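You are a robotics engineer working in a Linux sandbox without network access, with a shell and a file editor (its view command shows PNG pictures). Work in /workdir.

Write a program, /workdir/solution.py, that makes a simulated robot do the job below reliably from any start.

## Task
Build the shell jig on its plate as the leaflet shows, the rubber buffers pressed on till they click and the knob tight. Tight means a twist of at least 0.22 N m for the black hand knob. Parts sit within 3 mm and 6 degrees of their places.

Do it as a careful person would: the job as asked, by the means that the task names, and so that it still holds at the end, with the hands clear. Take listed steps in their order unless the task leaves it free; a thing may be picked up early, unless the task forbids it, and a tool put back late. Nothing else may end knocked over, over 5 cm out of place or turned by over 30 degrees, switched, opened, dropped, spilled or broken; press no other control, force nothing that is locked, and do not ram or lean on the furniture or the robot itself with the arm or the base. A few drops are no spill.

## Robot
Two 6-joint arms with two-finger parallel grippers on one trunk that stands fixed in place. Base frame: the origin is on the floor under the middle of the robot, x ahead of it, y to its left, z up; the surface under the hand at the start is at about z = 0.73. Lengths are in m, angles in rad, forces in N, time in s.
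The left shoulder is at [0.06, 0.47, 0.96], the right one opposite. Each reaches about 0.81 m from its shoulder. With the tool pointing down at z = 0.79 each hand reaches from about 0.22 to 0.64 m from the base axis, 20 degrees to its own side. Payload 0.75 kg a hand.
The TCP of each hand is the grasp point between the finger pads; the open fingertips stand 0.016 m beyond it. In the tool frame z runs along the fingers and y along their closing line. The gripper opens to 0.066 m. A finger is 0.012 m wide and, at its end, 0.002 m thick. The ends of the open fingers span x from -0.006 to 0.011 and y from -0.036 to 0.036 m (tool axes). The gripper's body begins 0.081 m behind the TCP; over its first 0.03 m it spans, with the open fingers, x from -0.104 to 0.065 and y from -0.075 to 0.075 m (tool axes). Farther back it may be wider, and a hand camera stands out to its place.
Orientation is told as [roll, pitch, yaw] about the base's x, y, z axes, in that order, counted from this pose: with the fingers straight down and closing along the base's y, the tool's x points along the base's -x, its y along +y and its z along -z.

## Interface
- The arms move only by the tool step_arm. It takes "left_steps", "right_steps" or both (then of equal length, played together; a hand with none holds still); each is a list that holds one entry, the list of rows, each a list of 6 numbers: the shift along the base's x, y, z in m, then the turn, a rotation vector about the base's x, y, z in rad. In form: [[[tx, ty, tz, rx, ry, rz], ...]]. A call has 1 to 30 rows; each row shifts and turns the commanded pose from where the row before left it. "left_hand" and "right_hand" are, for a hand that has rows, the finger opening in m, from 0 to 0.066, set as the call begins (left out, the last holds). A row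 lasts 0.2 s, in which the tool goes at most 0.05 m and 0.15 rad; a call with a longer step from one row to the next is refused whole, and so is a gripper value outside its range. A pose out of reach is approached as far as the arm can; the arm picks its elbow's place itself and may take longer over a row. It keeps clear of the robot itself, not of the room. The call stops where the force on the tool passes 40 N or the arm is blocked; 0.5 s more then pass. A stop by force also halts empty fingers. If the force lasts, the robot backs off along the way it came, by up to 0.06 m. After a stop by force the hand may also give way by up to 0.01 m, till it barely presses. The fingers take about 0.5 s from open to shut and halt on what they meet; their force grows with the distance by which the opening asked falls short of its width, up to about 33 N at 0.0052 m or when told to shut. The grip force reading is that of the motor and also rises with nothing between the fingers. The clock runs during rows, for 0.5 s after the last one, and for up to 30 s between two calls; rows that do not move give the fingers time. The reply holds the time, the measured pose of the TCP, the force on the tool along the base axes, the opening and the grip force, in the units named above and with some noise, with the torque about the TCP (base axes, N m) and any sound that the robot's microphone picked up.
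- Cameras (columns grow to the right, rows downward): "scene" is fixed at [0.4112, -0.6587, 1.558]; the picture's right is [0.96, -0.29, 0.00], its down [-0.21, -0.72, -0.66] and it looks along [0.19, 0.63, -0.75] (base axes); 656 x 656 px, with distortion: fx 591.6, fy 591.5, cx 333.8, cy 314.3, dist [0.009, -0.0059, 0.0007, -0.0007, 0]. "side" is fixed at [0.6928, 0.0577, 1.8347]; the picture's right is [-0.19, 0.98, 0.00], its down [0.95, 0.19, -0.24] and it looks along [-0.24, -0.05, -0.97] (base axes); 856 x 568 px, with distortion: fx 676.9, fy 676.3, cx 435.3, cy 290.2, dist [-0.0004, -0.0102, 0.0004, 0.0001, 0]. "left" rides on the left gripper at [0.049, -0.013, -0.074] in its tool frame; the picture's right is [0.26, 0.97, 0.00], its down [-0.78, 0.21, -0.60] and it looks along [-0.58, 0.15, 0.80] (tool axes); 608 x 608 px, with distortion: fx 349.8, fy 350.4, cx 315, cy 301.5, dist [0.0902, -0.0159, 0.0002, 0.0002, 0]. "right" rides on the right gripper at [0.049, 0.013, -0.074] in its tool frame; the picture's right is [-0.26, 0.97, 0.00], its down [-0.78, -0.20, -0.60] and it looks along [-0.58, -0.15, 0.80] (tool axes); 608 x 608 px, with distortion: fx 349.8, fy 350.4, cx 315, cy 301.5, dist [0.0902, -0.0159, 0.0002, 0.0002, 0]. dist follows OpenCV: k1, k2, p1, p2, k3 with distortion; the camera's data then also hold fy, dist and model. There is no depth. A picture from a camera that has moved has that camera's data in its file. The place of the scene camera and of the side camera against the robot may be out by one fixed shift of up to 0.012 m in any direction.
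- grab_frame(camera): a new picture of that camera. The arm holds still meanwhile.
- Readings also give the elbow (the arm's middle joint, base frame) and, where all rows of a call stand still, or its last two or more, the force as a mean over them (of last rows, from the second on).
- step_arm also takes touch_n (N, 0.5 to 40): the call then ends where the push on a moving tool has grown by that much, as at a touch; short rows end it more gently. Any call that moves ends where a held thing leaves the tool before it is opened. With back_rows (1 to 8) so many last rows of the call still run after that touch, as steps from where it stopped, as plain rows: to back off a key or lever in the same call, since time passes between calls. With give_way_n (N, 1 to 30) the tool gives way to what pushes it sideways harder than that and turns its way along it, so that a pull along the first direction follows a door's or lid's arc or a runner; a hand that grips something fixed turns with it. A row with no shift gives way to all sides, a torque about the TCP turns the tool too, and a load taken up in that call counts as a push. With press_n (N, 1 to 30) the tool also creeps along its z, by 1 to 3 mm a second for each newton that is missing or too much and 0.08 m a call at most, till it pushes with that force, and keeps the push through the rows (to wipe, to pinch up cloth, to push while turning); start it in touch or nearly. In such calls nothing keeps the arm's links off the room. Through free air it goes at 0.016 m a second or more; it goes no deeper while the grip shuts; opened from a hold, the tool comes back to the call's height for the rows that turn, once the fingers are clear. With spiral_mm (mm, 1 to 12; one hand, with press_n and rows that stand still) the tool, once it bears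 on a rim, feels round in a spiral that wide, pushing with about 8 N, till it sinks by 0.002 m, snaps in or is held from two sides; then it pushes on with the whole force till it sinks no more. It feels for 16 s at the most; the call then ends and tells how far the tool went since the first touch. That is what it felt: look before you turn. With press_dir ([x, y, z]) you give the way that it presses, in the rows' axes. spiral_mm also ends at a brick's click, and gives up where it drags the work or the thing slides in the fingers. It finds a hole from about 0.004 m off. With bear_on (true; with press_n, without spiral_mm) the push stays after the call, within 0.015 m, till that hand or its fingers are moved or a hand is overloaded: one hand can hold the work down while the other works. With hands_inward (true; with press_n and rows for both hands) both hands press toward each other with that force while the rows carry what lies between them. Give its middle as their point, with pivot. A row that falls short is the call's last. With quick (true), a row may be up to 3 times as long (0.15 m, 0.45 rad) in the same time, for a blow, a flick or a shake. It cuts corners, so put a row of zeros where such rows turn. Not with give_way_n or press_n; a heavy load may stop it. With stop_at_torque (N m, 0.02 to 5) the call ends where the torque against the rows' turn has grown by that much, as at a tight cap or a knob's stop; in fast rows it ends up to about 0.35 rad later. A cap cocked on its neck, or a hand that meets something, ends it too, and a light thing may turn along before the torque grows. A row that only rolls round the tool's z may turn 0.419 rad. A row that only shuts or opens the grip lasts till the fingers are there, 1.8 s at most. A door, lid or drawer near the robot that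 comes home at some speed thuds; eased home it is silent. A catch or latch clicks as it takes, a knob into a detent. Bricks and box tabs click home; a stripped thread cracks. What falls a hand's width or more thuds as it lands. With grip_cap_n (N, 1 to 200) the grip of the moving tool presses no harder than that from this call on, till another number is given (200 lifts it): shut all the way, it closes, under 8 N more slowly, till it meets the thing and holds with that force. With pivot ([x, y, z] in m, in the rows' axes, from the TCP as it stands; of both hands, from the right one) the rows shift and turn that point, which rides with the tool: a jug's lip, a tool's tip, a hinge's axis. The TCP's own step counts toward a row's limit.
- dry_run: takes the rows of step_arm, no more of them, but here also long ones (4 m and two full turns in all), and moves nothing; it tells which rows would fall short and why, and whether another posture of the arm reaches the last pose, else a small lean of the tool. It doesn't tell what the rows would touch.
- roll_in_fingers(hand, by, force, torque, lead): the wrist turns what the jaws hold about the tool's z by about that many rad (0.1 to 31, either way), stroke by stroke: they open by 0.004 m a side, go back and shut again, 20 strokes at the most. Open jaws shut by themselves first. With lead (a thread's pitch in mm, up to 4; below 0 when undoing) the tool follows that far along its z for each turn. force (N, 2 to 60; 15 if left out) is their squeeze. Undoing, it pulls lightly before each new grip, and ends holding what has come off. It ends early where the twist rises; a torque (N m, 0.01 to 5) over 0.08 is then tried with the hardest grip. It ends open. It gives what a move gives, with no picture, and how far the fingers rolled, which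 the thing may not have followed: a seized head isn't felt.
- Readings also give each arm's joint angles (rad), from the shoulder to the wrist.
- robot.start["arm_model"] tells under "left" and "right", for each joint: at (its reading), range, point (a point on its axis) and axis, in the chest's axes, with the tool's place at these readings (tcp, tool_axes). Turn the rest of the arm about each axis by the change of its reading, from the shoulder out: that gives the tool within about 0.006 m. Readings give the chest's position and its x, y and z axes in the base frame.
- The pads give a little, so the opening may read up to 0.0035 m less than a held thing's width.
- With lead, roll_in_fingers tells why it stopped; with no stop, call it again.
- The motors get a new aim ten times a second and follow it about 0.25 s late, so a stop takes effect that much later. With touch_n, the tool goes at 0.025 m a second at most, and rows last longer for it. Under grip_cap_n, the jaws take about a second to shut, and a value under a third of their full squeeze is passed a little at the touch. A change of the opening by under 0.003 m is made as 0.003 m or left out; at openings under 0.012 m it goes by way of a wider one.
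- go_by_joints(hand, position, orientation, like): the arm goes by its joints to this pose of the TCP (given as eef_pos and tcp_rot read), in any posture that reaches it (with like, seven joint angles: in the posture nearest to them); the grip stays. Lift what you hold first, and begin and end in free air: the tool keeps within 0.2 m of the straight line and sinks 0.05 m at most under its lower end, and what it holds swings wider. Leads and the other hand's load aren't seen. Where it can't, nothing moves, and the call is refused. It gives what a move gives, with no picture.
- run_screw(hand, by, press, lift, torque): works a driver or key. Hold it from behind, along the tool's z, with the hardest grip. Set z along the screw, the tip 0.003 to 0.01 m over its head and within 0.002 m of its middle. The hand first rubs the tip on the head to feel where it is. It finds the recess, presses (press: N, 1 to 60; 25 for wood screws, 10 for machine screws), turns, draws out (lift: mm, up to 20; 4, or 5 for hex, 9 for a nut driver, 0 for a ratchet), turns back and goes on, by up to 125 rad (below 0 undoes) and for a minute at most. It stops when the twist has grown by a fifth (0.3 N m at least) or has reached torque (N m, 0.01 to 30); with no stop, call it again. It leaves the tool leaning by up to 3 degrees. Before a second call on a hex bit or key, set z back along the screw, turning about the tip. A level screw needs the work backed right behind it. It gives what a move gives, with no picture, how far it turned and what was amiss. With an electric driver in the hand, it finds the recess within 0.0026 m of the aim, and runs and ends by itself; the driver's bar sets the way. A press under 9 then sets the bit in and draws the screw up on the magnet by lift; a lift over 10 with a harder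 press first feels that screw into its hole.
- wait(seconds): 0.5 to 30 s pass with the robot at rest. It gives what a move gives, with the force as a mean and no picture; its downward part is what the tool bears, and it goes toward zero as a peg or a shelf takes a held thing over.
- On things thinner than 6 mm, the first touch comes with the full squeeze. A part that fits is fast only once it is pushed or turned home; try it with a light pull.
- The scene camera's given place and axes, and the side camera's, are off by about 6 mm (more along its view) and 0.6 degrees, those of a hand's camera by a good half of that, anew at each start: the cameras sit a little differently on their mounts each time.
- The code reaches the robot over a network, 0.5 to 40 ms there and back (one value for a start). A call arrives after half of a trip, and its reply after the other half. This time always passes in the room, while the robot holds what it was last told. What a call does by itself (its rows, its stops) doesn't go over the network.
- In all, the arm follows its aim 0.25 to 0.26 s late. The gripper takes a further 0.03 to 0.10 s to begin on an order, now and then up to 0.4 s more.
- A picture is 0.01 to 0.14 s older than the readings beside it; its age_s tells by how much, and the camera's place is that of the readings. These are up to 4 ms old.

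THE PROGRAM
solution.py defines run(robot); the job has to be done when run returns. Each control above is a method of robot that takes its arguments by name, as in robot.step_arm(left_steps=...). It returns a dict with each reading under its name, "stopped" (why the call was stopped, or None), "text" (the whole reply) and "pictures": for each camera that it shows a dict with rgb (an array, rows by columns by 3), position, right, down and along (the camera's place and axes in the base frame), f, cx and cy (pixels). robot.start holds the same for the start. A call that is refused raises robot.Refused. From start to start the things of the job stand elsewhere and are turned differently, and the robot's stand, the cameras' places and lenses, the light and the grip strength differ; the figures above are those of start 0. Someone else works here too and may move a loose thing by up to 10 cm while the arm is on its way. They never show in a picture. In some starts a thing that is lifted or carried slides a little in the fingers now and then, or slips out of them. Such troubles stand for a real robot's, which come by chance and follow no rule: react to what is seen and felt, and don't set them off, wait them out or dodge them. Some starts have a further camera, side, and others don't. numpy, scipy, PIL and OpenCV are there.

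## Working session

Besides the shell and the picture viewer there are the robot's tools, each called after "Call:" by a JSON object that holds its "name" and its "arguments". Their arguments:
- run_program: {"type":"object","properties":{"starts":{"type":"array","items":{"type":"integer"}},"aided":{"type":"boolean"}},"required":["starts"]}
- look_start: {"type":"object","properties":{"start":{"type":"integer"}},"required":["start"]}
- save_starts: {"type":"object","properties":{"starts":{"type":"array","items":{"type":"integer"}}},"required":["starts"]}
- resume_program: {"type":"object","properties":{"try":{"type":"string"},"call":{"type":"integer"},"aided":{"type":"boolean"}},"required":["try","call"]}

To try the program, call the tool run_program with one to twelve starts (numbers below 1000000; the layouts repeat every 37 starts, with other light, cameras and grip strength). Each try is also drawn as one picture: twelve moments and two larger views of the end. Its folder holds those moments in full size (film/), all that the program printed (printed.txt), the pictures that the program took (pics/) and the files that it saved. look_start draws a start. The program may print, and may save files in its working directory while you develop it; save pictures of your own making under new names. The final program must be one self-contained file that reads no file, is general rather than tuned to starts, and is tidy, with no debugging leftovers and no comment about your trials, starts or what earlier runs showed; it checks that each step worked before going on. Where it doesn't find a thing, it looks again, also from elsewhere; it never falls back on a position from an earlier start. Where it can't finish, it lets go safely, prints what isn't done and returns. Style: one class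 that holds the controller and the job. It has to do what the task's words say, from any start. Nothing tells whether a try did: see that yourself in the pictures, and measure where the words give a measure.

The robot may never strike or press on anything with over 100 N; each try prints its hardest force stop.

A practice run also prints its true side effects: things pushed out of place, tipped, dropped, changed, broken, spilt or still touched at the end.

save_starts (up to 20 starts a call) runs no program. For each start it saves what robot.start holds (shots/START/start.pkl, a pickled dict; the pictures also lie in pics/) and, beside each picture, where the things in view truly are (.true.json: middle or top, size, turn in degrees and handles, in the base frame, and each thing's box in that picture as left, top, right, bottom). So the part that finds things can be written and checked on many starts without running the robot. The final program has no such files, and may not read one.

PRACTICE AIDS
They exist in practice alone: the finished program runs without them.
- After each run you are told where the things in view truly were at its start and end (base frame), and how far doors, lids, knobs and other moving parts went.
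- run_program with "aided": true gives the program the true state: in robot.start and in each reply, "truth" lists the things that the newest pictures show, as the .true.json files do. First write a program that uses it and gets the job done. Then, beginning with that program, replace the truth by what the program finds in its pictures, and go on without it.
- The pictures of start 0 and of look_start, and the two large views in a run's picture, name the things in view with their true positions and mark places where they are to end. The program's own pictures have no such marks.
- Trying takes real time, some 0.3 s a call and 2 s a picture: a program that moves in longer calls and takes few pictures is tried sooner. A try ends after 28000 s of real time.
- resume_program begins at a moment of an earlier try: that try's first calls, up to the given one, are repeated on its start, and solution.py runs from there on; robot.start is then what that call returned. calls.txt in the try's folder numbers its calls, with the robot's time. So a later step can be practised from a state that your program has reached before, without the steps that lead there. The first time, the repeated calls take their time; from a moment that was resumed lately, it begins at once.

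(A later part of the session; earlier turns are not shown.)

```bash
cd /workdir && cat src/c8_job.py src/c7_knob.py src/tail.py
```

```text
    # ------------------------------------------------------------ the job
    def prepare(self):
        """Find how the cameras sit, where the board is, how the arms err and where the small parts lie."""
        for arm in self.arms:
            self.find_mount(arm)
        for arm in self.arms:
            self.command(arm, self.park_pose(arm))
        first = self.robot.start['pictures']
        self.find_board([make_view(first[camera]) for camera in CAMERAS if camera in first] + [self.picture('scene')])
        for arm in self.arms:
            self.calibrate(arm)

    def set_down(self, hold, points):
        """Put the held part on the mat, and see how it has come to lie."""
        part = hold.arm.held
        self.put(hold, (), points)
        self.release(hold.arm, hold.opening)
        part.T, part.rests = shifted(hold.T, (part.T - hold.T)[:3, 3] * (1, 1, 0)), True
        if not self.follow(self.look(hold.arm), part, FOLLOWING_SPREAD[True], GUESS_SPREAD[True]):
            raise RuntimeError('the %s did not stay where it was put' % part.kind)

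    def carry(self, part, goals):
        """Take a part, by way of as many stops on the mat as it needs, till it is held as one of the goals asks."""
        goals = [(goal, self.holds_at(part, goal)) for goal in goals]
        for _ in range(5):
            take, place, hold = self.next_move(part, goals)
            self.pick(part, take)
            if any(place is goal for goal, _ in goals):
                return hold
            self.set_down(hold, place.points)
        raise RuntimeError('the %s does not come to lie as it should' % part.kind)

    def clear_site(self):
        """Move aside the loose parts that the jig would bury or hide from the hands."""
        for part in self.loose():
            if self.lies_in(BUILDING_SITE, part) and self.examine(part):
                stops = self.stops(part, False)
                self.set_down(self.carry(part, stops), stops[0].points)

    def choose(self, kind):
        """The part of a kind that is next: the nearest rib in the rack, or the loose part with the most room."""
        if kind not in LOOKS:
            rib = next(body for body in self.bodies if body.kind == kind and not body.placed)
            views = (self.look_at(middle(rib), 0.26, slant) for slant in range(3))
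            if rib.fixed or any(view and self.follow(view, rib, FOLLOWING_SPREAD[True], RACKED_SPREAD) for view in views):
                return rib
            raise RuntimeError('the %s is not in the rack' % kind)
        for _ in range(4):
            if kind in self.lost or not self.loose(kind):
                self.seek([kind], self.lost.pop(kind, None), 1 if self.loose(kind) else 3)
            for part in sorted(self.loose(kind), key=lambda part: (part.troubles, -self.elbow_room(part)))[:1]:
                if self.examine(part):
                    return part
                self.lost[kind] = middle(part)
        raise RuntimeError('no %s is to be found' % kind)

    def elbow_room(self, part):
        return min((np.linalg.norm(middle(part) - middle(other)) for other in self.loose() if other is not part), default=1)

    def likest(self, T, kind, other):
        """Of the poses that make no difference from T for a kind of part, the one turned most like another."""
        return min((T @ like for like in likenesses(kind)), key=lambda T: np.abs(T - other)[:3, :3].sum())

    def misfit(self, part, place):
        """How far a part is beside its place and above it, and how much it leans."""
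        target = self.target(place)
        T = self.likest(part.T, part.kind, target)
        off = apply(T, place.points) - apply(target, place.points)
        return np.linalg.norm(off[:, :2], axis=1).max(), off[:, 2].max(), np.arccos(min(T[2, 2], 1))

    def insert(self, hold, place):
        """Put the held part in its place and let go of it."""
        if place.kind == 'knob':
            return self.start_thread(hold, place)
        if hold.perch:
            return self.perch(hold, place.points)
        self.put(hold, place.entries, place.points)
        if place.kind == 'buffer':
            self.press(hold.arm, PAD, (8, 11))
        self.release(hold.arm, hold.opening)

    def bring(self, place):
        """Fetch a part and put it in its place, and tell which arm did. After a trouble on the way in, the part
        is drawn out again, unless it is caught there or has left the hand right over its place."""
        part = self.choose(place.kind)
        part.troubles += 1
        hold = self.carry(part, [place])
        arm, self.clicked = hold.arm, False
        try:
            self.insert(hold, place)
        except RuntimeError:
            beside, above, _ = self.misfit(part, place)
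            threaded = place.kind == 'knob' and above < place.entries[0] - 0.002
            if arm.held and arm.gap > SHUT and not threaded and not self.is_caught(arm):
                self.shift(arm, max(place.entries[0] + 0.01 - above, 0) * hold.up * (beside < 0.01))
                raise
            if beside > 0.004:
                raise
            self.release(arm, hold.opening)
        if place.kind != 'knob':
            part.T = shifted(self.target(place), 0.002 * EZ * (place.kind == 'buffer' and not self.clicked))
        place.part, part.placed = part, True
        return arm

    def sits(self, arm, place):
        """Look, if need be from more sides, whether the part that was put in a place is all the way down."""
        part, unusual = place.part, TURNED_SPREAD if place.kind == 'knob' else GUESS_SPREAD[False]
        views = (self.look_at(middle(part), 0.16, k - 1) if k or not arm else self.look(arm) for k in range(3))
        found = any(view and self.follow(view, part, SEATED_SPREAD, unusual) for view in views)
        beside, above, lean = self.misfit(part, place)
        if not found or beside > 0.003 or lean > 0.6 or above > place.entries[0]:
            place.part, part.placed = None, False
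            self.lose(part)
            raise RuntimeError('the %s is not in its place' % part.kind)
        return above < 0.002 and lean < 0.07

    def fill(self, place):
        """Bring a part to its place and see that it is home: a buffer once it has clicked, the knob once it is tight."""
        arm = None if place.part else self.bring(place)
        for pushes in range(4):
            if pushes:
                arm = self.tighten(place) if place.kind == 'knob' else self.press_home(place.part)
            fast = {'buffer': self.clicked, 'knob': pushes > 0}.get(place.kind, True)
            place.done = place.kind == 'buffer' and fast or self.sits(arm, place) and fast
            if place.done:
                place.part.fixed = place.kind not in LOOKS
                return
        raise RuntimeError('the %s does not go home' % place.kind)

    # ------------------------------------------------------------ troubles
    def lose(self, part):
        """Note that a part has to be looked for."""
        if part.kind in LOOKS:
            self.forget(part)
            self.lost[part.kind] = middle(part)

    def put_back(self, arm):
        """Put a held part back where it was taken."""
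        part, hold = arm.held, arm.source
        if part.kind in LOOKS:
            return self.set_down(hold, np.array([LOOKS[part.kind][2] * EZ]) / 1000)
        foot = part.shape.outline[:, 2].min()
        self.put(hold, [RACK_HIGH / 1000], np.array([(-0.045, 0, foot), (0.045, 0, foot)]))
        self.release(arm, hold.opening)
        part.T = hold.T

    def recover(self):
        """Put back what is still held, by feel if it can't be made out, note what is lost, and get the hands clear."""
        for arm in self.arms:
            with suppress(RuntimeError):
                if arm.held and arm.gap > SHUT:
                    self.put_back(arm)
            with suppress(RuntimeError):
                if arm.held and arm.gap > SHUT:
                    self.travel(arm, shifted(arm.source.T @ arm.source.H, 2 * HOVER * EZ))
                    self.glide(arm, arm.source.T @ arm.source.H, step=0.003)
            part, arm.held = arm.held, None
            if part:
                self.lose(part)
                part.T = arm.source.T
            if arm.opening == 0:
                self.release(arm, min(arm.gap + 0.012, OPEN))
            self.settle(arm)

    def persist(self, step, *arguments, tries=5):
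        """Do a step, and do it anew after a trouble."""
        for left in reversed(range(tries)):
            try:
                return step(*arguments)
            except RuntimeError as trouble:
                print('Trouble:', trouble)
                self.recover()
                if not left:
                    raise

    def build(self):
        try:
            self.prepare()
            self.persist(self.seek, list(LOOKS), None, 2)
            with suppress(RuntimeError):
                self.persist(self.clear_site)
            for place in self.places:
                self.persist(self.fill, place)
        except (RuntimeError, self.robot.Refused) as trouble:
            print('Gave up:', trouble)
        for arm in self.arms:
            with suppress(RuntimeError, self.robot.Refused):
                self.park(arm)
        left = [place.kind for place in self.places if not place.done]
        print('Not done: ' + ', '.join(left) if left else 'The jig is built and its knob is tight.')

    # ------------------------------------------------------------ the knob
    def stroke(self, hold, start, end, step=0.14):
        """Lead the hand clockwise round the stud from one angle to another, as it holds the knob on its way down.
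        Tells the twist with which the knob then resists."""
        arm = hold.arm
        hands = (shifted(hold.T, max(hold.height - PITCH * angle / (2 * np.pi), -0.0005) * EZ)
                 @ pose(turn(-EZ * angle)) @ hold.H
                 for angle in np.linspace(start, end, 2 + int(abs(end - start) / step))[1:])
        self.drive(arm, [self.joints(arm, hand) for hand in hands])
        return -np.dot(self.reading[arm.side + '_moment'], self.pose_read(arm)[:3, 2])

    def regrip(self, hold, force):
        """Let go of the knob, go back to where the strokes begin, and take it again."""
        arm, half = hold.arm, hold.angle / 2
        angle = half - wrap(half + turn_between(self.hand(arm)[:3, :3], (hold.T @ hold.H)[:3, :3])[2])
        if arm.opening == 0:
            self.ease(arm)
            self.set_fingers(arm, KNOB_OPENING)
            self.stroke(hold, angle, 0)
        self.set_fingers(arm, 0, grip_cap_n=force)
        if abs(arm.gap - WIDTH['knob'] / 1000) > 0.005:
            raise RuntimeError('the fingers did not close on the knob')

    def start_thread(self, hold, place):
        """Set the held knob on the stud, and turn it under a light push till a light pull no longer lifts it."""
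        arm = hold.arm
        self.hover(hold, place.entries[0])
        self.enter(hold, place.entries[0], 0.0035, place.points)
        hold.H = inverse(arm.grip)
        for _ in range(6):
            self.push(arm, arm.held.T[:3, 3], 3)
            hold.height = self.height(arm, hold.T, place.points) - 0.003
            self.stroke(hold, 0, hold.angle, 0.1)
            hold.height = self.height(arm, hold.T, place.points)
            self.push(arm, arm.held.T[:3, 3], -3)
            if self.height(arm, hold.T, place.points) < hold.height + 0.002:
                return self.release(arm, KNOB_OPENING)
            self.lower(arm, hold.T, hold.height, place.points, 3, 0.001)
            self.regrip(hold, FULL_GRIP)
        raise RuntimeError("the knob's thread does not take")

    def wind(self, hold, force, angle, step, twist):
        """Take the knob anew and turn it by an angle, step by step. True as soon as it resists with the twist."""
        self.regrip(hold, force)
        for start in np.arange(0, angle - step / 2, step):
            if self.stroke(hold, start, start + step) > twist:
                return True
        hold.height -= PITCH * angle / (2 * np.pi)
        return False

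    def tighten(self, place):
        """Run the knob down in a grip that slips before the thread is strained, then draw it tight slowly.
        Tells which arm has done so."""
        knob = place.part
        hold = min(self.strokes(knob, self.target(place)).values(), key=lambda hold: hold.cost, default=None)
        if hold is None:
            raise RuntimeError('no hand can turn the knob')
        arm, hold.height = hold.arm, self.misfit(knob, place)[1]
        hand = shifted(hold.T @ hold.H, hold.height * EZ)
        self.approach(arm, hand, -BACK_OFF * hand[:3, 2], KNOB_OPENING)
        self.look(arm)
        self.arrive(arm, hand, -0.015 * hand[:3, 2], within=0.0013)
        for _ in range(50):
            if (self.wind(hold, SLIPPING_GRIP, hold.angle, 3 * KNOB_STEP, SEATED_TWIST)
                    and self.wind(hold, FULL_GRIP, 0.6, 0.025, TIGHT_TWIST)):
                self.release(arm, KNOB_OPENING)
                knob.T = shifted(knob.T, -self.misfit(knob, place)[1] * EZ)
                return arm
        raise RuntimeError('the knob does not get tight')


def run(robot):
    JigBuilder(robot).build()
```

```bash
cd /workdir && cat src/c1_motion.py src/c2_room.py src/c3_look.py
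```

```text
class JigBuilder:
    """Drives the two arms and builds the shell jig."""

    def __init__(self, robot):
        self.robot = robot
        self.reading = robot.start
        self.shapes = kit_shapes()
        self.grips = {kind: grips(kind, self.shapes[kind]) for kind in WIDTH}
        self.bodies = []
        self.board = None
        self.ground = None
        self.map = None
        self.clicked = False
        self.places = leaflet()
        self.lost = {}
        self.arms = [Record(side=side, error=np.zeros(len(ERROR_SPREAD)), spread=np.diag(ERROR_SPREAD ** 2 + 1e-14),
                            q=None, aim=None, way=None, trim=np.zeros((3, 6)), opening=OPEN, gap=OPEN, mount=None,
                            held=None, source=None, taken=None, grip=None, load=0.0,
                            mat_colour=np.array([115.0, 134, 123]))
                     for side in SHOULDER]
        self.left, self.right = self.arms
        self.read(robot.start)

    # ------------------------------------------------------------ moving
    def read(self, reply):
        self.reading = reply
        self.clicked |= any(line.startswith('heard') and ('snap' in line or 'click' in line)
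                            for line in reply.get('text', '').splitlines())
        for arm in self.arms:
            q = np.array(reply[arm.side + '_joint angles'])[[0, 1, 3, 4, 5, 6]] * MIRROR[arm.side]
            T, axes, places = chain(arm.side, q)
            q += np.linalg.pinv(np.cross(axes, T[:3, 3] - places).T) @ (reply[arm.side + '_eef_pos'] - T[:3, 3])
            if arm.q is not None:
                kept = np.exp(-np.sqrt(np.abs(q - arm.q).sum() / 0.1))
                arm.error[REST] *= kept
                arm.spread[REST] *= kept
                arm.spread[:, REST] *= kept
                arm.spread[REST, REST] += np.diag(ERROR_SPREAD[REST] ** 2) * (1 - kept ** 2)
            arm.q, arm.gap = q, reply[arm.side + '_finger_gap']
            if arm.held:
                arm.held.T = self.hand(arm) @ arm.grip

    def other(self, arm):
        return self.right if arm is self.left else self.left

    def hand(self, arm, q=None):
        return true_hand(arm.side, arm.q if q is None else q, arm.error, arm.load)

    def joints(self, arm, T):
        return joints_to_read(arm.side, T, arm.error, arm.load)

    def reaches(self, arm, T):
        q = self.joints(arm, T)
        return bool(((q > LOWEST) & (q < HIGHEST)).all())

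    def pose_read(self, arm):
        R = Rotation.from_euler('xyz', self.reading[arm.side + '_tcp_rot']).as_matrix()
        return pose(R @ tool_axes(0, 0), self.reading[arm.side + '_eef_pos'])

    def slack(self, arm):
        """The aim with which an arm stays where it is and pushes on nothing."""
        return chain(arm.side, arm.q + usual_lag(arm.side, arm.q, 0, arm.load))[0]

    def command(self, arm, T):
        """Send an arm by its joints to a pose, which is then known to be its aim."""
        arm.aim = T
        angles = Rotation.from_matrix(T[:3, :3] @ tool_axes(0, 0).T).as_euler('xyz')
        like = np.insert(joints_for(arm.side, T) * MIRROR[arm.side], 2, 0)
        self.read(self.robot.go_by_joints(hand=arm.side, position=T[:3, 3].tolist(), orientation=angles.tolist(),
                                          like=like.tolist()))

    def settle(self, arm):
        """Make an arm's aim known again after a stop."""
        with suppress(self.robot.Refused):
            self.command(arm, self.slack(arm))

    def send(self, arm, aims, pause=1, opening=None, **options):
        """Command the poses `aims` one after the other."""
        rows = []
        for aim in aims:
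            twist = twist_between(aim, arm.aim)
            count = int(max(np.linalg.norm(twist[:3]) / 0.145, np.linalg.norm(twist[3:]) / 0.048)) + 1
            for _ in range(count):
                rows.append(np.roll(twist / count, 3).round(4).tolist())
                arm.aim = nudged(arm.aim, np.roll(rows[-1], 3))
        rows += [[0.0] * 6] * pause
        if opening is not None:
            options[arm.side + '_hand'] = float(np.clip(opening, 0, OPEN))
        for k in range(0, len(rows), 30):
            self.read(self.robot.step_arm(**{arm.side + '_steps': [rows[k:k + 30]]}, **options))
            stopped = self.reading['stopped']
            if stopped:
                self.settle(arm)
                raise RuntimeError('the %s arm was stopped: %s' % (arm.side, stopped))

    def drive(self, arm, path, **options):
        """Bring the joints through the readings `path`. Each is led by what it is going to trail;
        one that has nowhere to go is left slack."""
        q, way, aims = arm.q, np.zeros(6, int), []
        for goal in path:
            moves = np.abs(goal - q) > 0.001
            way, q = np.where(moves, np.sign(goal - q), way).astype(int), np.where(moves, goal, q)
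            aims.append(chain(arm.side, q + usual_lag(arm.side, q, way, arm.load) + arm.trim[way, range(6)])[0])
        arm.way = way
        self.send(arm, aims, **options)

    def glide(self, arm, *stops, step=0.006, **options):
        """Move the hand on straight lines through the poses `stops`."""
        vias = [via for ends in zip((self.hand(arm),) + stops, stops) for via in between(*ends, step)]
        self.drive(arm, [self.joints(arm, via) for via in vias], **options)

    def shift(self, arm, by, **options):
        self.glide(arm, shifted(self.hand(arm), by), **options)

    def come_in(self, arm, T, back, about):
        """Move to T from `back`. Shoulder, elbow and wrist only follow the aim's scatter together if each has
        some way to go, so the hand also turns a little about one of its points."""
        goal = self.joints(arm, T)
        normal = np.r_[turn(EZ * goal[0])[:, 1], 0, 0, 0]
        scatter = np.abs(self.joints(arm, nudged(T, 0.003 * normal)) - goal) + 0.001
        starts = [shifted(nudged(T, angle * normal, apply(T, about)), back)
                  for angle in sorted(np.arange(-0.024, 0.025, 0.004), key=abs)]
        start = max(starts, key=lambda start: self.reaches(arm, start) * min(
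            2.5, *(np.abs(self.joints(arm, start) - goal) / scatter)[[1, 2, 4]]))
        self.glide(arm, start, start, T, step=0.005)

    def arrive(self, arm, T, back, points=(PAD,), within=0.0008):
        """Come in to T from `back` till the given points of the hand are in line. The sticky joints repeat
        themselves only on the same way in, so each miss is taken as a trim for the next."""
        along = unit(back)
        for attempt in range(12):
            self.come_in(arm, T, back, np.mean(points, axis=0))
            miss = (self.joints(arm, T) - arm.q).clip(-0.012, 0.012) * (arm.way != 0)
            arm.trim[arm.way, range(6)] += max(0.7 - 0.15 * attempt, 0.35) * miss
            off = apply(T, points) - apply(self.hand(arm), points)
            if np.linalg.norm(off - 0.7 * np.outer(off @ along, along), axis=1).max() < within * (1 + 0.1 * attempt):
                return
        raise RuntimeError('the %s hand does not come to its place' % arm.side)

    def swing(self, arm, start, end):
        """Joint readings on the plain way between two postures."""
        count = int(np.ceil(np.abs((end - start) * (1.4, 1.4, 1, 0.8, 0.8, 0.6)).max() / 0.06 + 1e-9))
        return [start + (end - start) * k / count for k in range(1, count + 1)]

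    def set_fingers(self, arm, opening, **options):
        if opening != arm.opening:
            arm.opening = opening
            self.send(arm, [], pause=4, opening=opening, **options)

    def park_pose(self, arm):
        return pose(tool_axes(0, 0), SHOULDER[arm.side] * (1, 0.95, 1) + (0.25, 0, 0.08))

    # ------------------------------------------------------------ keeping clear
    def cells(self, points):
        """Cells of the height map under the points, and the points' heights over the mat (mm)."""
        local = apply(inverse(self.board.T), points) * 1000
        i, j = np.clip(local[:, :2] - MAP_CORNER + 0.5, 0, np.array(MAP_SIZE) - 1).astype(int).T
        return i, j, local[:, 2]

    def chart_ground(self):
        """The height map of what never moves: table, board, the robot's trunk and the bounds of the work place."""
        x, y = np.indices(MAP_SIZE) + np.reshape(MAP_CORNER, (2, 1, 1))
        ahead, aside, _ = apply(self.board.T, np.stack([x, y, 0 * x], -1) / 1000).transpose(2, 0, 1)
        self.ground = np.full(MAP_SIZE, -MAT_THICK, np.float32)
        self.ground[(x > MAT[0]) & (x < MAT[1]) & (y > MAT[2]) & (y < MAT[3])] = 0
        self.ground[ahead < TRUNK_FRONT] = (TRUNK_TOP - self.board.T[2, 3]) * 1000
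        arm_bases = np.hypot(ahead - SHOULDER['left'][0], np.abs(aside) - SHOULDER['left'][1]) < 0.09
        self.ground[arm_bases | (x > BOUNDS[0]) | (y > BOUNDS[1])] = 260
        self.mark(self.ground, self.board)

    def mark(self, height, body):
        i, j, z = self.cells(apply(body.T, body.shape.skin))
        np.maximum.at(height, (i, j), z.astype(np.float32))

    def chart(self, without=None):
        """Make the height maps of all that stands on the table, widened by each of the margins."""
        height = self.ground.copy()
        for body in self.bodies:
            if not any(body is other for other in (without, self.board, self.left.held, self.right.held)):
                self.mark(height, body)
        layers = []
        for r in range(MARGINS[-1] + 1):
            if r in MARGINS:
                layers.append(height + np.float32(0.6 * r))
            height = cv2.dilate(height, cv2.getStructuringElement(cv2.MORPH_RECT if r % 2 else cv2.MORPH_CROSS, (3, 3)))
        self.map = cv2.merge(layers)

    def room(self, points):
        """The widest margin (mm) that all of the points keep; -1 if one is inside something."""
        i, j, z = self.cells(points)
        return ((-1,) + MARGINS)[int((z[:, None] > self.map[i, j]).all(0).sum())]

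    def free(self, hands, points):
        """For many poses of a hand at once, whether these points of it are outside of everything."""
        i, j, z = self.cells((points @ hands[:, :3, :3].transpose(0, 2, 1) + hands[:, None, :3, 3]).reshape(-1, 3))
        return (z > self.map[i, j, 0]).reshape(len(hands), len(points)).all(1)

    def apart(self, arm, points, margin=0.02):
        """Whether the points keep clear of the other arm's hand and of what it holds."""
        other = self.other(arm)
        tree = cKDTree(apply(self.hand(other), self.moving_skin(other)))
        return np.isinf(tree.query(points, distance_upper_bound=margin)[0]).all()

    def moving_skin(self, arm, gap=None):
        skin = hand_skin(arm.gap if gap is None else gap)
        return np.vstack([skin, apply(arm.grip, arm.held.shape.outline)]) if arm.held else skin

    def raised(self, arm, T, height):
        """T lifted to a height, drawn toward the shoulder and tipped as far as the joints' ranges ask."""
        T = shifted(T, EZ * max(height - T[2, 3], 0))
        outward = unit((T[:3, 3] - WRIST_TO_TCP * T[:3, 2] - SHOULDER[arm.side]) * (1, 1, 0))
        for _ in range(20):
            if self.joints(arm, T)[2] > LOWEST[2] + 0.1:
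                break
            T = shifted(T, -0.01 * outward)
        q = self.joints(arm, T)
        q[4] = min(q[4], HIGHEST[4] - 0.05)
        return self.hand(arm, q)

    def route(self, arm, here, T):
        """Joint readings along a clear way between two poses: the plain one, or one that goes over the top."""
        skin, start = self.moving_skin(arm), self.joints(arm, here)
        ends = [(end, self.room(apply(end, skin))) for end in (here, T)]
        for height in (None, 0.06, 0.1, 0.14, 0.18, 0.22, 0.26, 0.3, 0.34):
            stops = [] if height is None else [self.raised(arm, end, self.board.T[2, 3] + height) for end in (here, T)]
            if not all(self.reaches(arm, stop) for stop in stops):
                continue
            if stops:
                path = [self.joints(arm, via) for via in between(here, stops[0], 0.02)]
                path += path[-1:] + self.swing(arm, path[-1], self.joints(arm, stops[1]))
                path += path[-1:] + [self.joints(arm, via) for via in between(stops[1], T, 0.02)]
            else:
                path = self.swing(arm, start, self.joints(arm, T))
            checks = np.array([start] + path)
            hands = [self.hand(arm, q) for q in np.vstack([checks[1:], (checks[1:] + checks[:-1]) / 2])]
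            if all(self.room(apply(hand, skin)) >= min([MARGINS[-2]] + [
                    kept - 2 + 100 * np.linalg.norm(twist_between(hand, end) * (0.2, 0.2, 0.2, 1, 1, 1))
                    for end, kept in ends]) for hand in hands) and self.apart(
                    arm, np.vstack([apply(hand, skin[::3]) for hand in hands])):
                return path
        return None

    def travel(self, arm, T, beside=False):
        """Take the hand to T through free air. The other arm makes way, unless this one is to work beside it."""
        if not beside and np.linalg.norm(self.hand(self.other(arm))[:3, 3] - T[:3, 3]) < 0.45:
            self.park(self.other(arm))
        self.chart()
        here, heading = self.hand(arm), heading_to(arm.side, T[:3, 3])
        detour = pose(tool_axes(heading, 0.4), SHOULDER[arm.side] + turn(EZ * heading) @ (0.42, 0, 0.1))
        for stops in ((here, T), (here, detour, T)):
            legs = [self.route(arm, *ends) for ends in zip(stops, stops[1:])]
            if None not in legs:
                arm.trim[:] = 0
                return self.drive(arm, sum(legs, []), pause=2)
        raise RuntimeError('no clear way for the %s arm' % arm.side)

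    def leeway(self, arm, T, opening):
        """The margin that a hand keeps at T, with its fingers as they are and at an opening."""
        return min(self.room(apply(T, self.moving_skin(arm, gap))) for gap in (arm.gap, opening))

    def approach(self, arm, T, back, opening):
        """Travel to a pose at least `back` from T where the fingers have room, and set them. Tells how far back that is."""
        self.chart()
        back = max((back + unit(back) * more for more in (0, 0.01, 0.02, 0.03, 0.045)),
                   key=lambda back: self.reaches(arm, shifted(T, back)) * min(10, 2 + self.leeway(arm, shifted(T, back), opening)))
        self.travel(arm, shifted(T, back))
        self.set_fingers(arm, opening)
        return back

    def park(self, arm):
        if np.linalg.norm(self.hand(arm)[:3, 3] - self.park_pose(arm)[:3, 3]) > 0.05:
            self.travel(arm, self.park_pose(arm), beside=True)

    # ------------------------------------------------------------ looking
    def picture(self, camera):
        return make_view(self.robot.grab_frame(camera=camera)['pictures'][camera])

    def body(self, kind, T, fixed=False, rests=True):
        return Record(kind=kind, shape=self.shapes[kind], T=T, fixed=fixed, rests=rests, placed=False, troubles=0, shunned={})

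    def landmarks(self):
        return [body for body in self.bodies if body.fixed]

    def find_mount(self, arm):
        """Find how a hand's camera sits, from the outline of the open fingers in its picture."""
        view = make_view(self.robot.start['pictures'][arm.side])
        view.T, view.maps = inverse(self.pose_read(arm)) @ view.T, edge_maps(view)
        tips = [Record(shape=fingertips_shape(arm.gap), T=STILL)]
        fit = search(view, tips, [], view.T[:3, 3], np.diag([0.005] * 3 + [0.003] * 3) ** 2, 2000)
        arm.mount = inverse(fit.motion) @ view.T
        return fit.score

    def lay_out(self, T):
        """Put the board, with the ribs in their rack, at T."""
        self.board = self.body('board', T, fixed=True)
        self.bodies = [self.board]
        for k, kind in enumerate(RACK):
            place = np.array([RACK_X, RACK_Y + RACK_PITCH * k, 10 * (kind == 'long rib')]) / 1000
            self.bodies.append(self.body(kind, T @ pose(p=place), fixed=True))

    def find_board(self, views):
        """Seek the board all over the table in front of the robot, and trust the view that shows it best."""
        self.lay_out(pose(p=(0.48, 0.05, TABLE_TOP + MAT_THICK / 1000)))
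        centre, best = self.board.T[:3, 3], Record(score=0.3, motion=None)
        for view in views:
            if best.score < 0.5:
                view.maps = edge_maps(view)
                best = max(best, search(view, self.bodies, self.bodies, centre, BOARD_SPREAD, 30000),
                           key=lambda fit: fit.score)
        if best.motion is None:
            raise RuntimeError('the plate is not to be seen')
        T = best.motion @ self.board.T
        self.lay_out(pose(turn(EZ * np.arctan2(T[1, 0], T[0, 0])), (*T[:2, 3], centre[2])))
        self.chart_ground()

    def look(self, arm):
        """A picture from a hand's camera. The jig's edges in it tell where the hand truly is, which is
        put down to the arm's errors."""
        view, other = self.picture(arm.side), self.other(arm)
        view.T = self.hand(arm) @ arm.mount
        view.hidden = hand_mask(view, self.hand(arm), arm.gap) | hand_mask(view, self.hand(other), other.gap, True)
        eye, view.maps = view.T[:3, 3], edge_maps(view)
        slopes = error_slopes(arm.side, arm.q, arm.error, arm.load, eye)
        spread = slopes @ arm.spread @ slopes.T
        reach = view.f[0] * np.sqrt(np.trace(spread[:3, :3]) + np.trace(spread[3:, 3:]) / 0.15 ** 2)
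        if reach > 10:
            fit = search(view, self.landmarks(), self.bodies, eye, spread, 6000)
        else:
            fit = align(view, self.landmarks(), self.bodies, eye, spread, max(reach, 3))
        view.score = fit.score * (fit.score > 0.35 and fit.count > 40)
        if view.score:
            gain = arm.spread @ slopes.T @ np.linalg.inv(spread)
            arm.spread -= gain @ (spread - fit.spread) @ gain.T
            view.T = inverse(fit.motion) @ view.T
            for _ in range(4):
                arm.error += gain @ twist_between(view.T, self.hand(arm) @ arm.mount)
        return view

    def see_held(self, arm, view):
        """Find in a hand's own view how a part sits between its pads: about as it was taken, or else
        as it has slid. Tells how well its edges agree."""
        hand, kind = self.hand(arm), arm.held.kind
        model = Record(shape=self.shapes.get('squeezed ' + kind, arm.held.shape), T=hand @ arm.taken)
        bodies = [model if body is arm.held else body for body in self.bodies]
        axes, about = np.kron(np.eye(2), hand[:3, :3]), apply(hand, PAD)
        down = unit(np.cross(np.cross(hand[:3, 1], -EZ), hand[:3, 1]))
        drops = [pose(p=down * deep) for deep in ((0, 0.005) if kind in LOOKS else (0, 0.009, 0.018, 0.027))]
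        wedged = np.diag([0.4 * arm.source.H[2, 1], 0, 0, 0, 0, 0]) ** 2
        spreads = (axes @ (spread + wedged) @ axes.T for spread in (GRIP_SPREAD, SLID_SPREAD))
        fit, slid = find_again(view, model, bodies, about, *spreads, drops)
        if fit.score > 0.35:
            arm.grip = inverse(hand) @ fit.motion @ model.T
        if slid:
            arm.taken = arm.grip
        arm.held.T = hand @ arm.grip
        return fit.score

    def viewpoint(self, arm, target, distance, swivel=0.0, lean=0.0, screens=()):
        """A reachable, clear pose in which the hand's camera sees the target, past the fingertips and the screens."""
        self.chart()
        spot = arm.mount[:3, 3] + distance * unit(np.array([0.008, 0, 0.017]) - arm.mount[:3, 3])
        for more, aside in sorted(product(np.arange(-0.5, 1, 0.05), np.arange(-0.9, 1, 0.3)),
                                  key=lambda change: np.hypot(change[0], 0.7 * change[1])):
            R = tool_axes(heading_to(arm.side, target) + swivel + aside, lean + more)
            T = pose(R, target - R @ spot)
            if (self.reaches(arm, T) and self.leeway(arm, T, OPEN) >= MARGINS[-2]
                    and not covered(apply(T, arm.mount[:3, 3]), target + ring(circle(0.008, n=6), 0), screens).any()):
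                return T
        return None

    def calibrate(self, arm):
        """Show the plate to a hand's camera from several sides, to learn the arm's errors."""
        inward = -np.sign(SHOULDER[arm.side][1])
        good = 0
        for distance, swivel, lean in ((0.36, 0, 0), (0.3, -0.6, 0.15), (0.28, 0.5, -0.15), (0.26, -0.2, 0.4),
                                       (0.34, -0.3, 0.2), (0.32, 0.3, 0.1)):
            T = self.viewpoint(arm, apply(self.board.T, (-0.02, -0.03 - 0.04 * inward, 0)), distance, swivel * inward, lean)
            if T is not None and good < 3:
                self.travel(arm, T)
                good += self.look(arm).score > 0.45
        if good < 3:
            raise RuntimeError("the %s hand's camera does not make out the plate" % arm.side)
```

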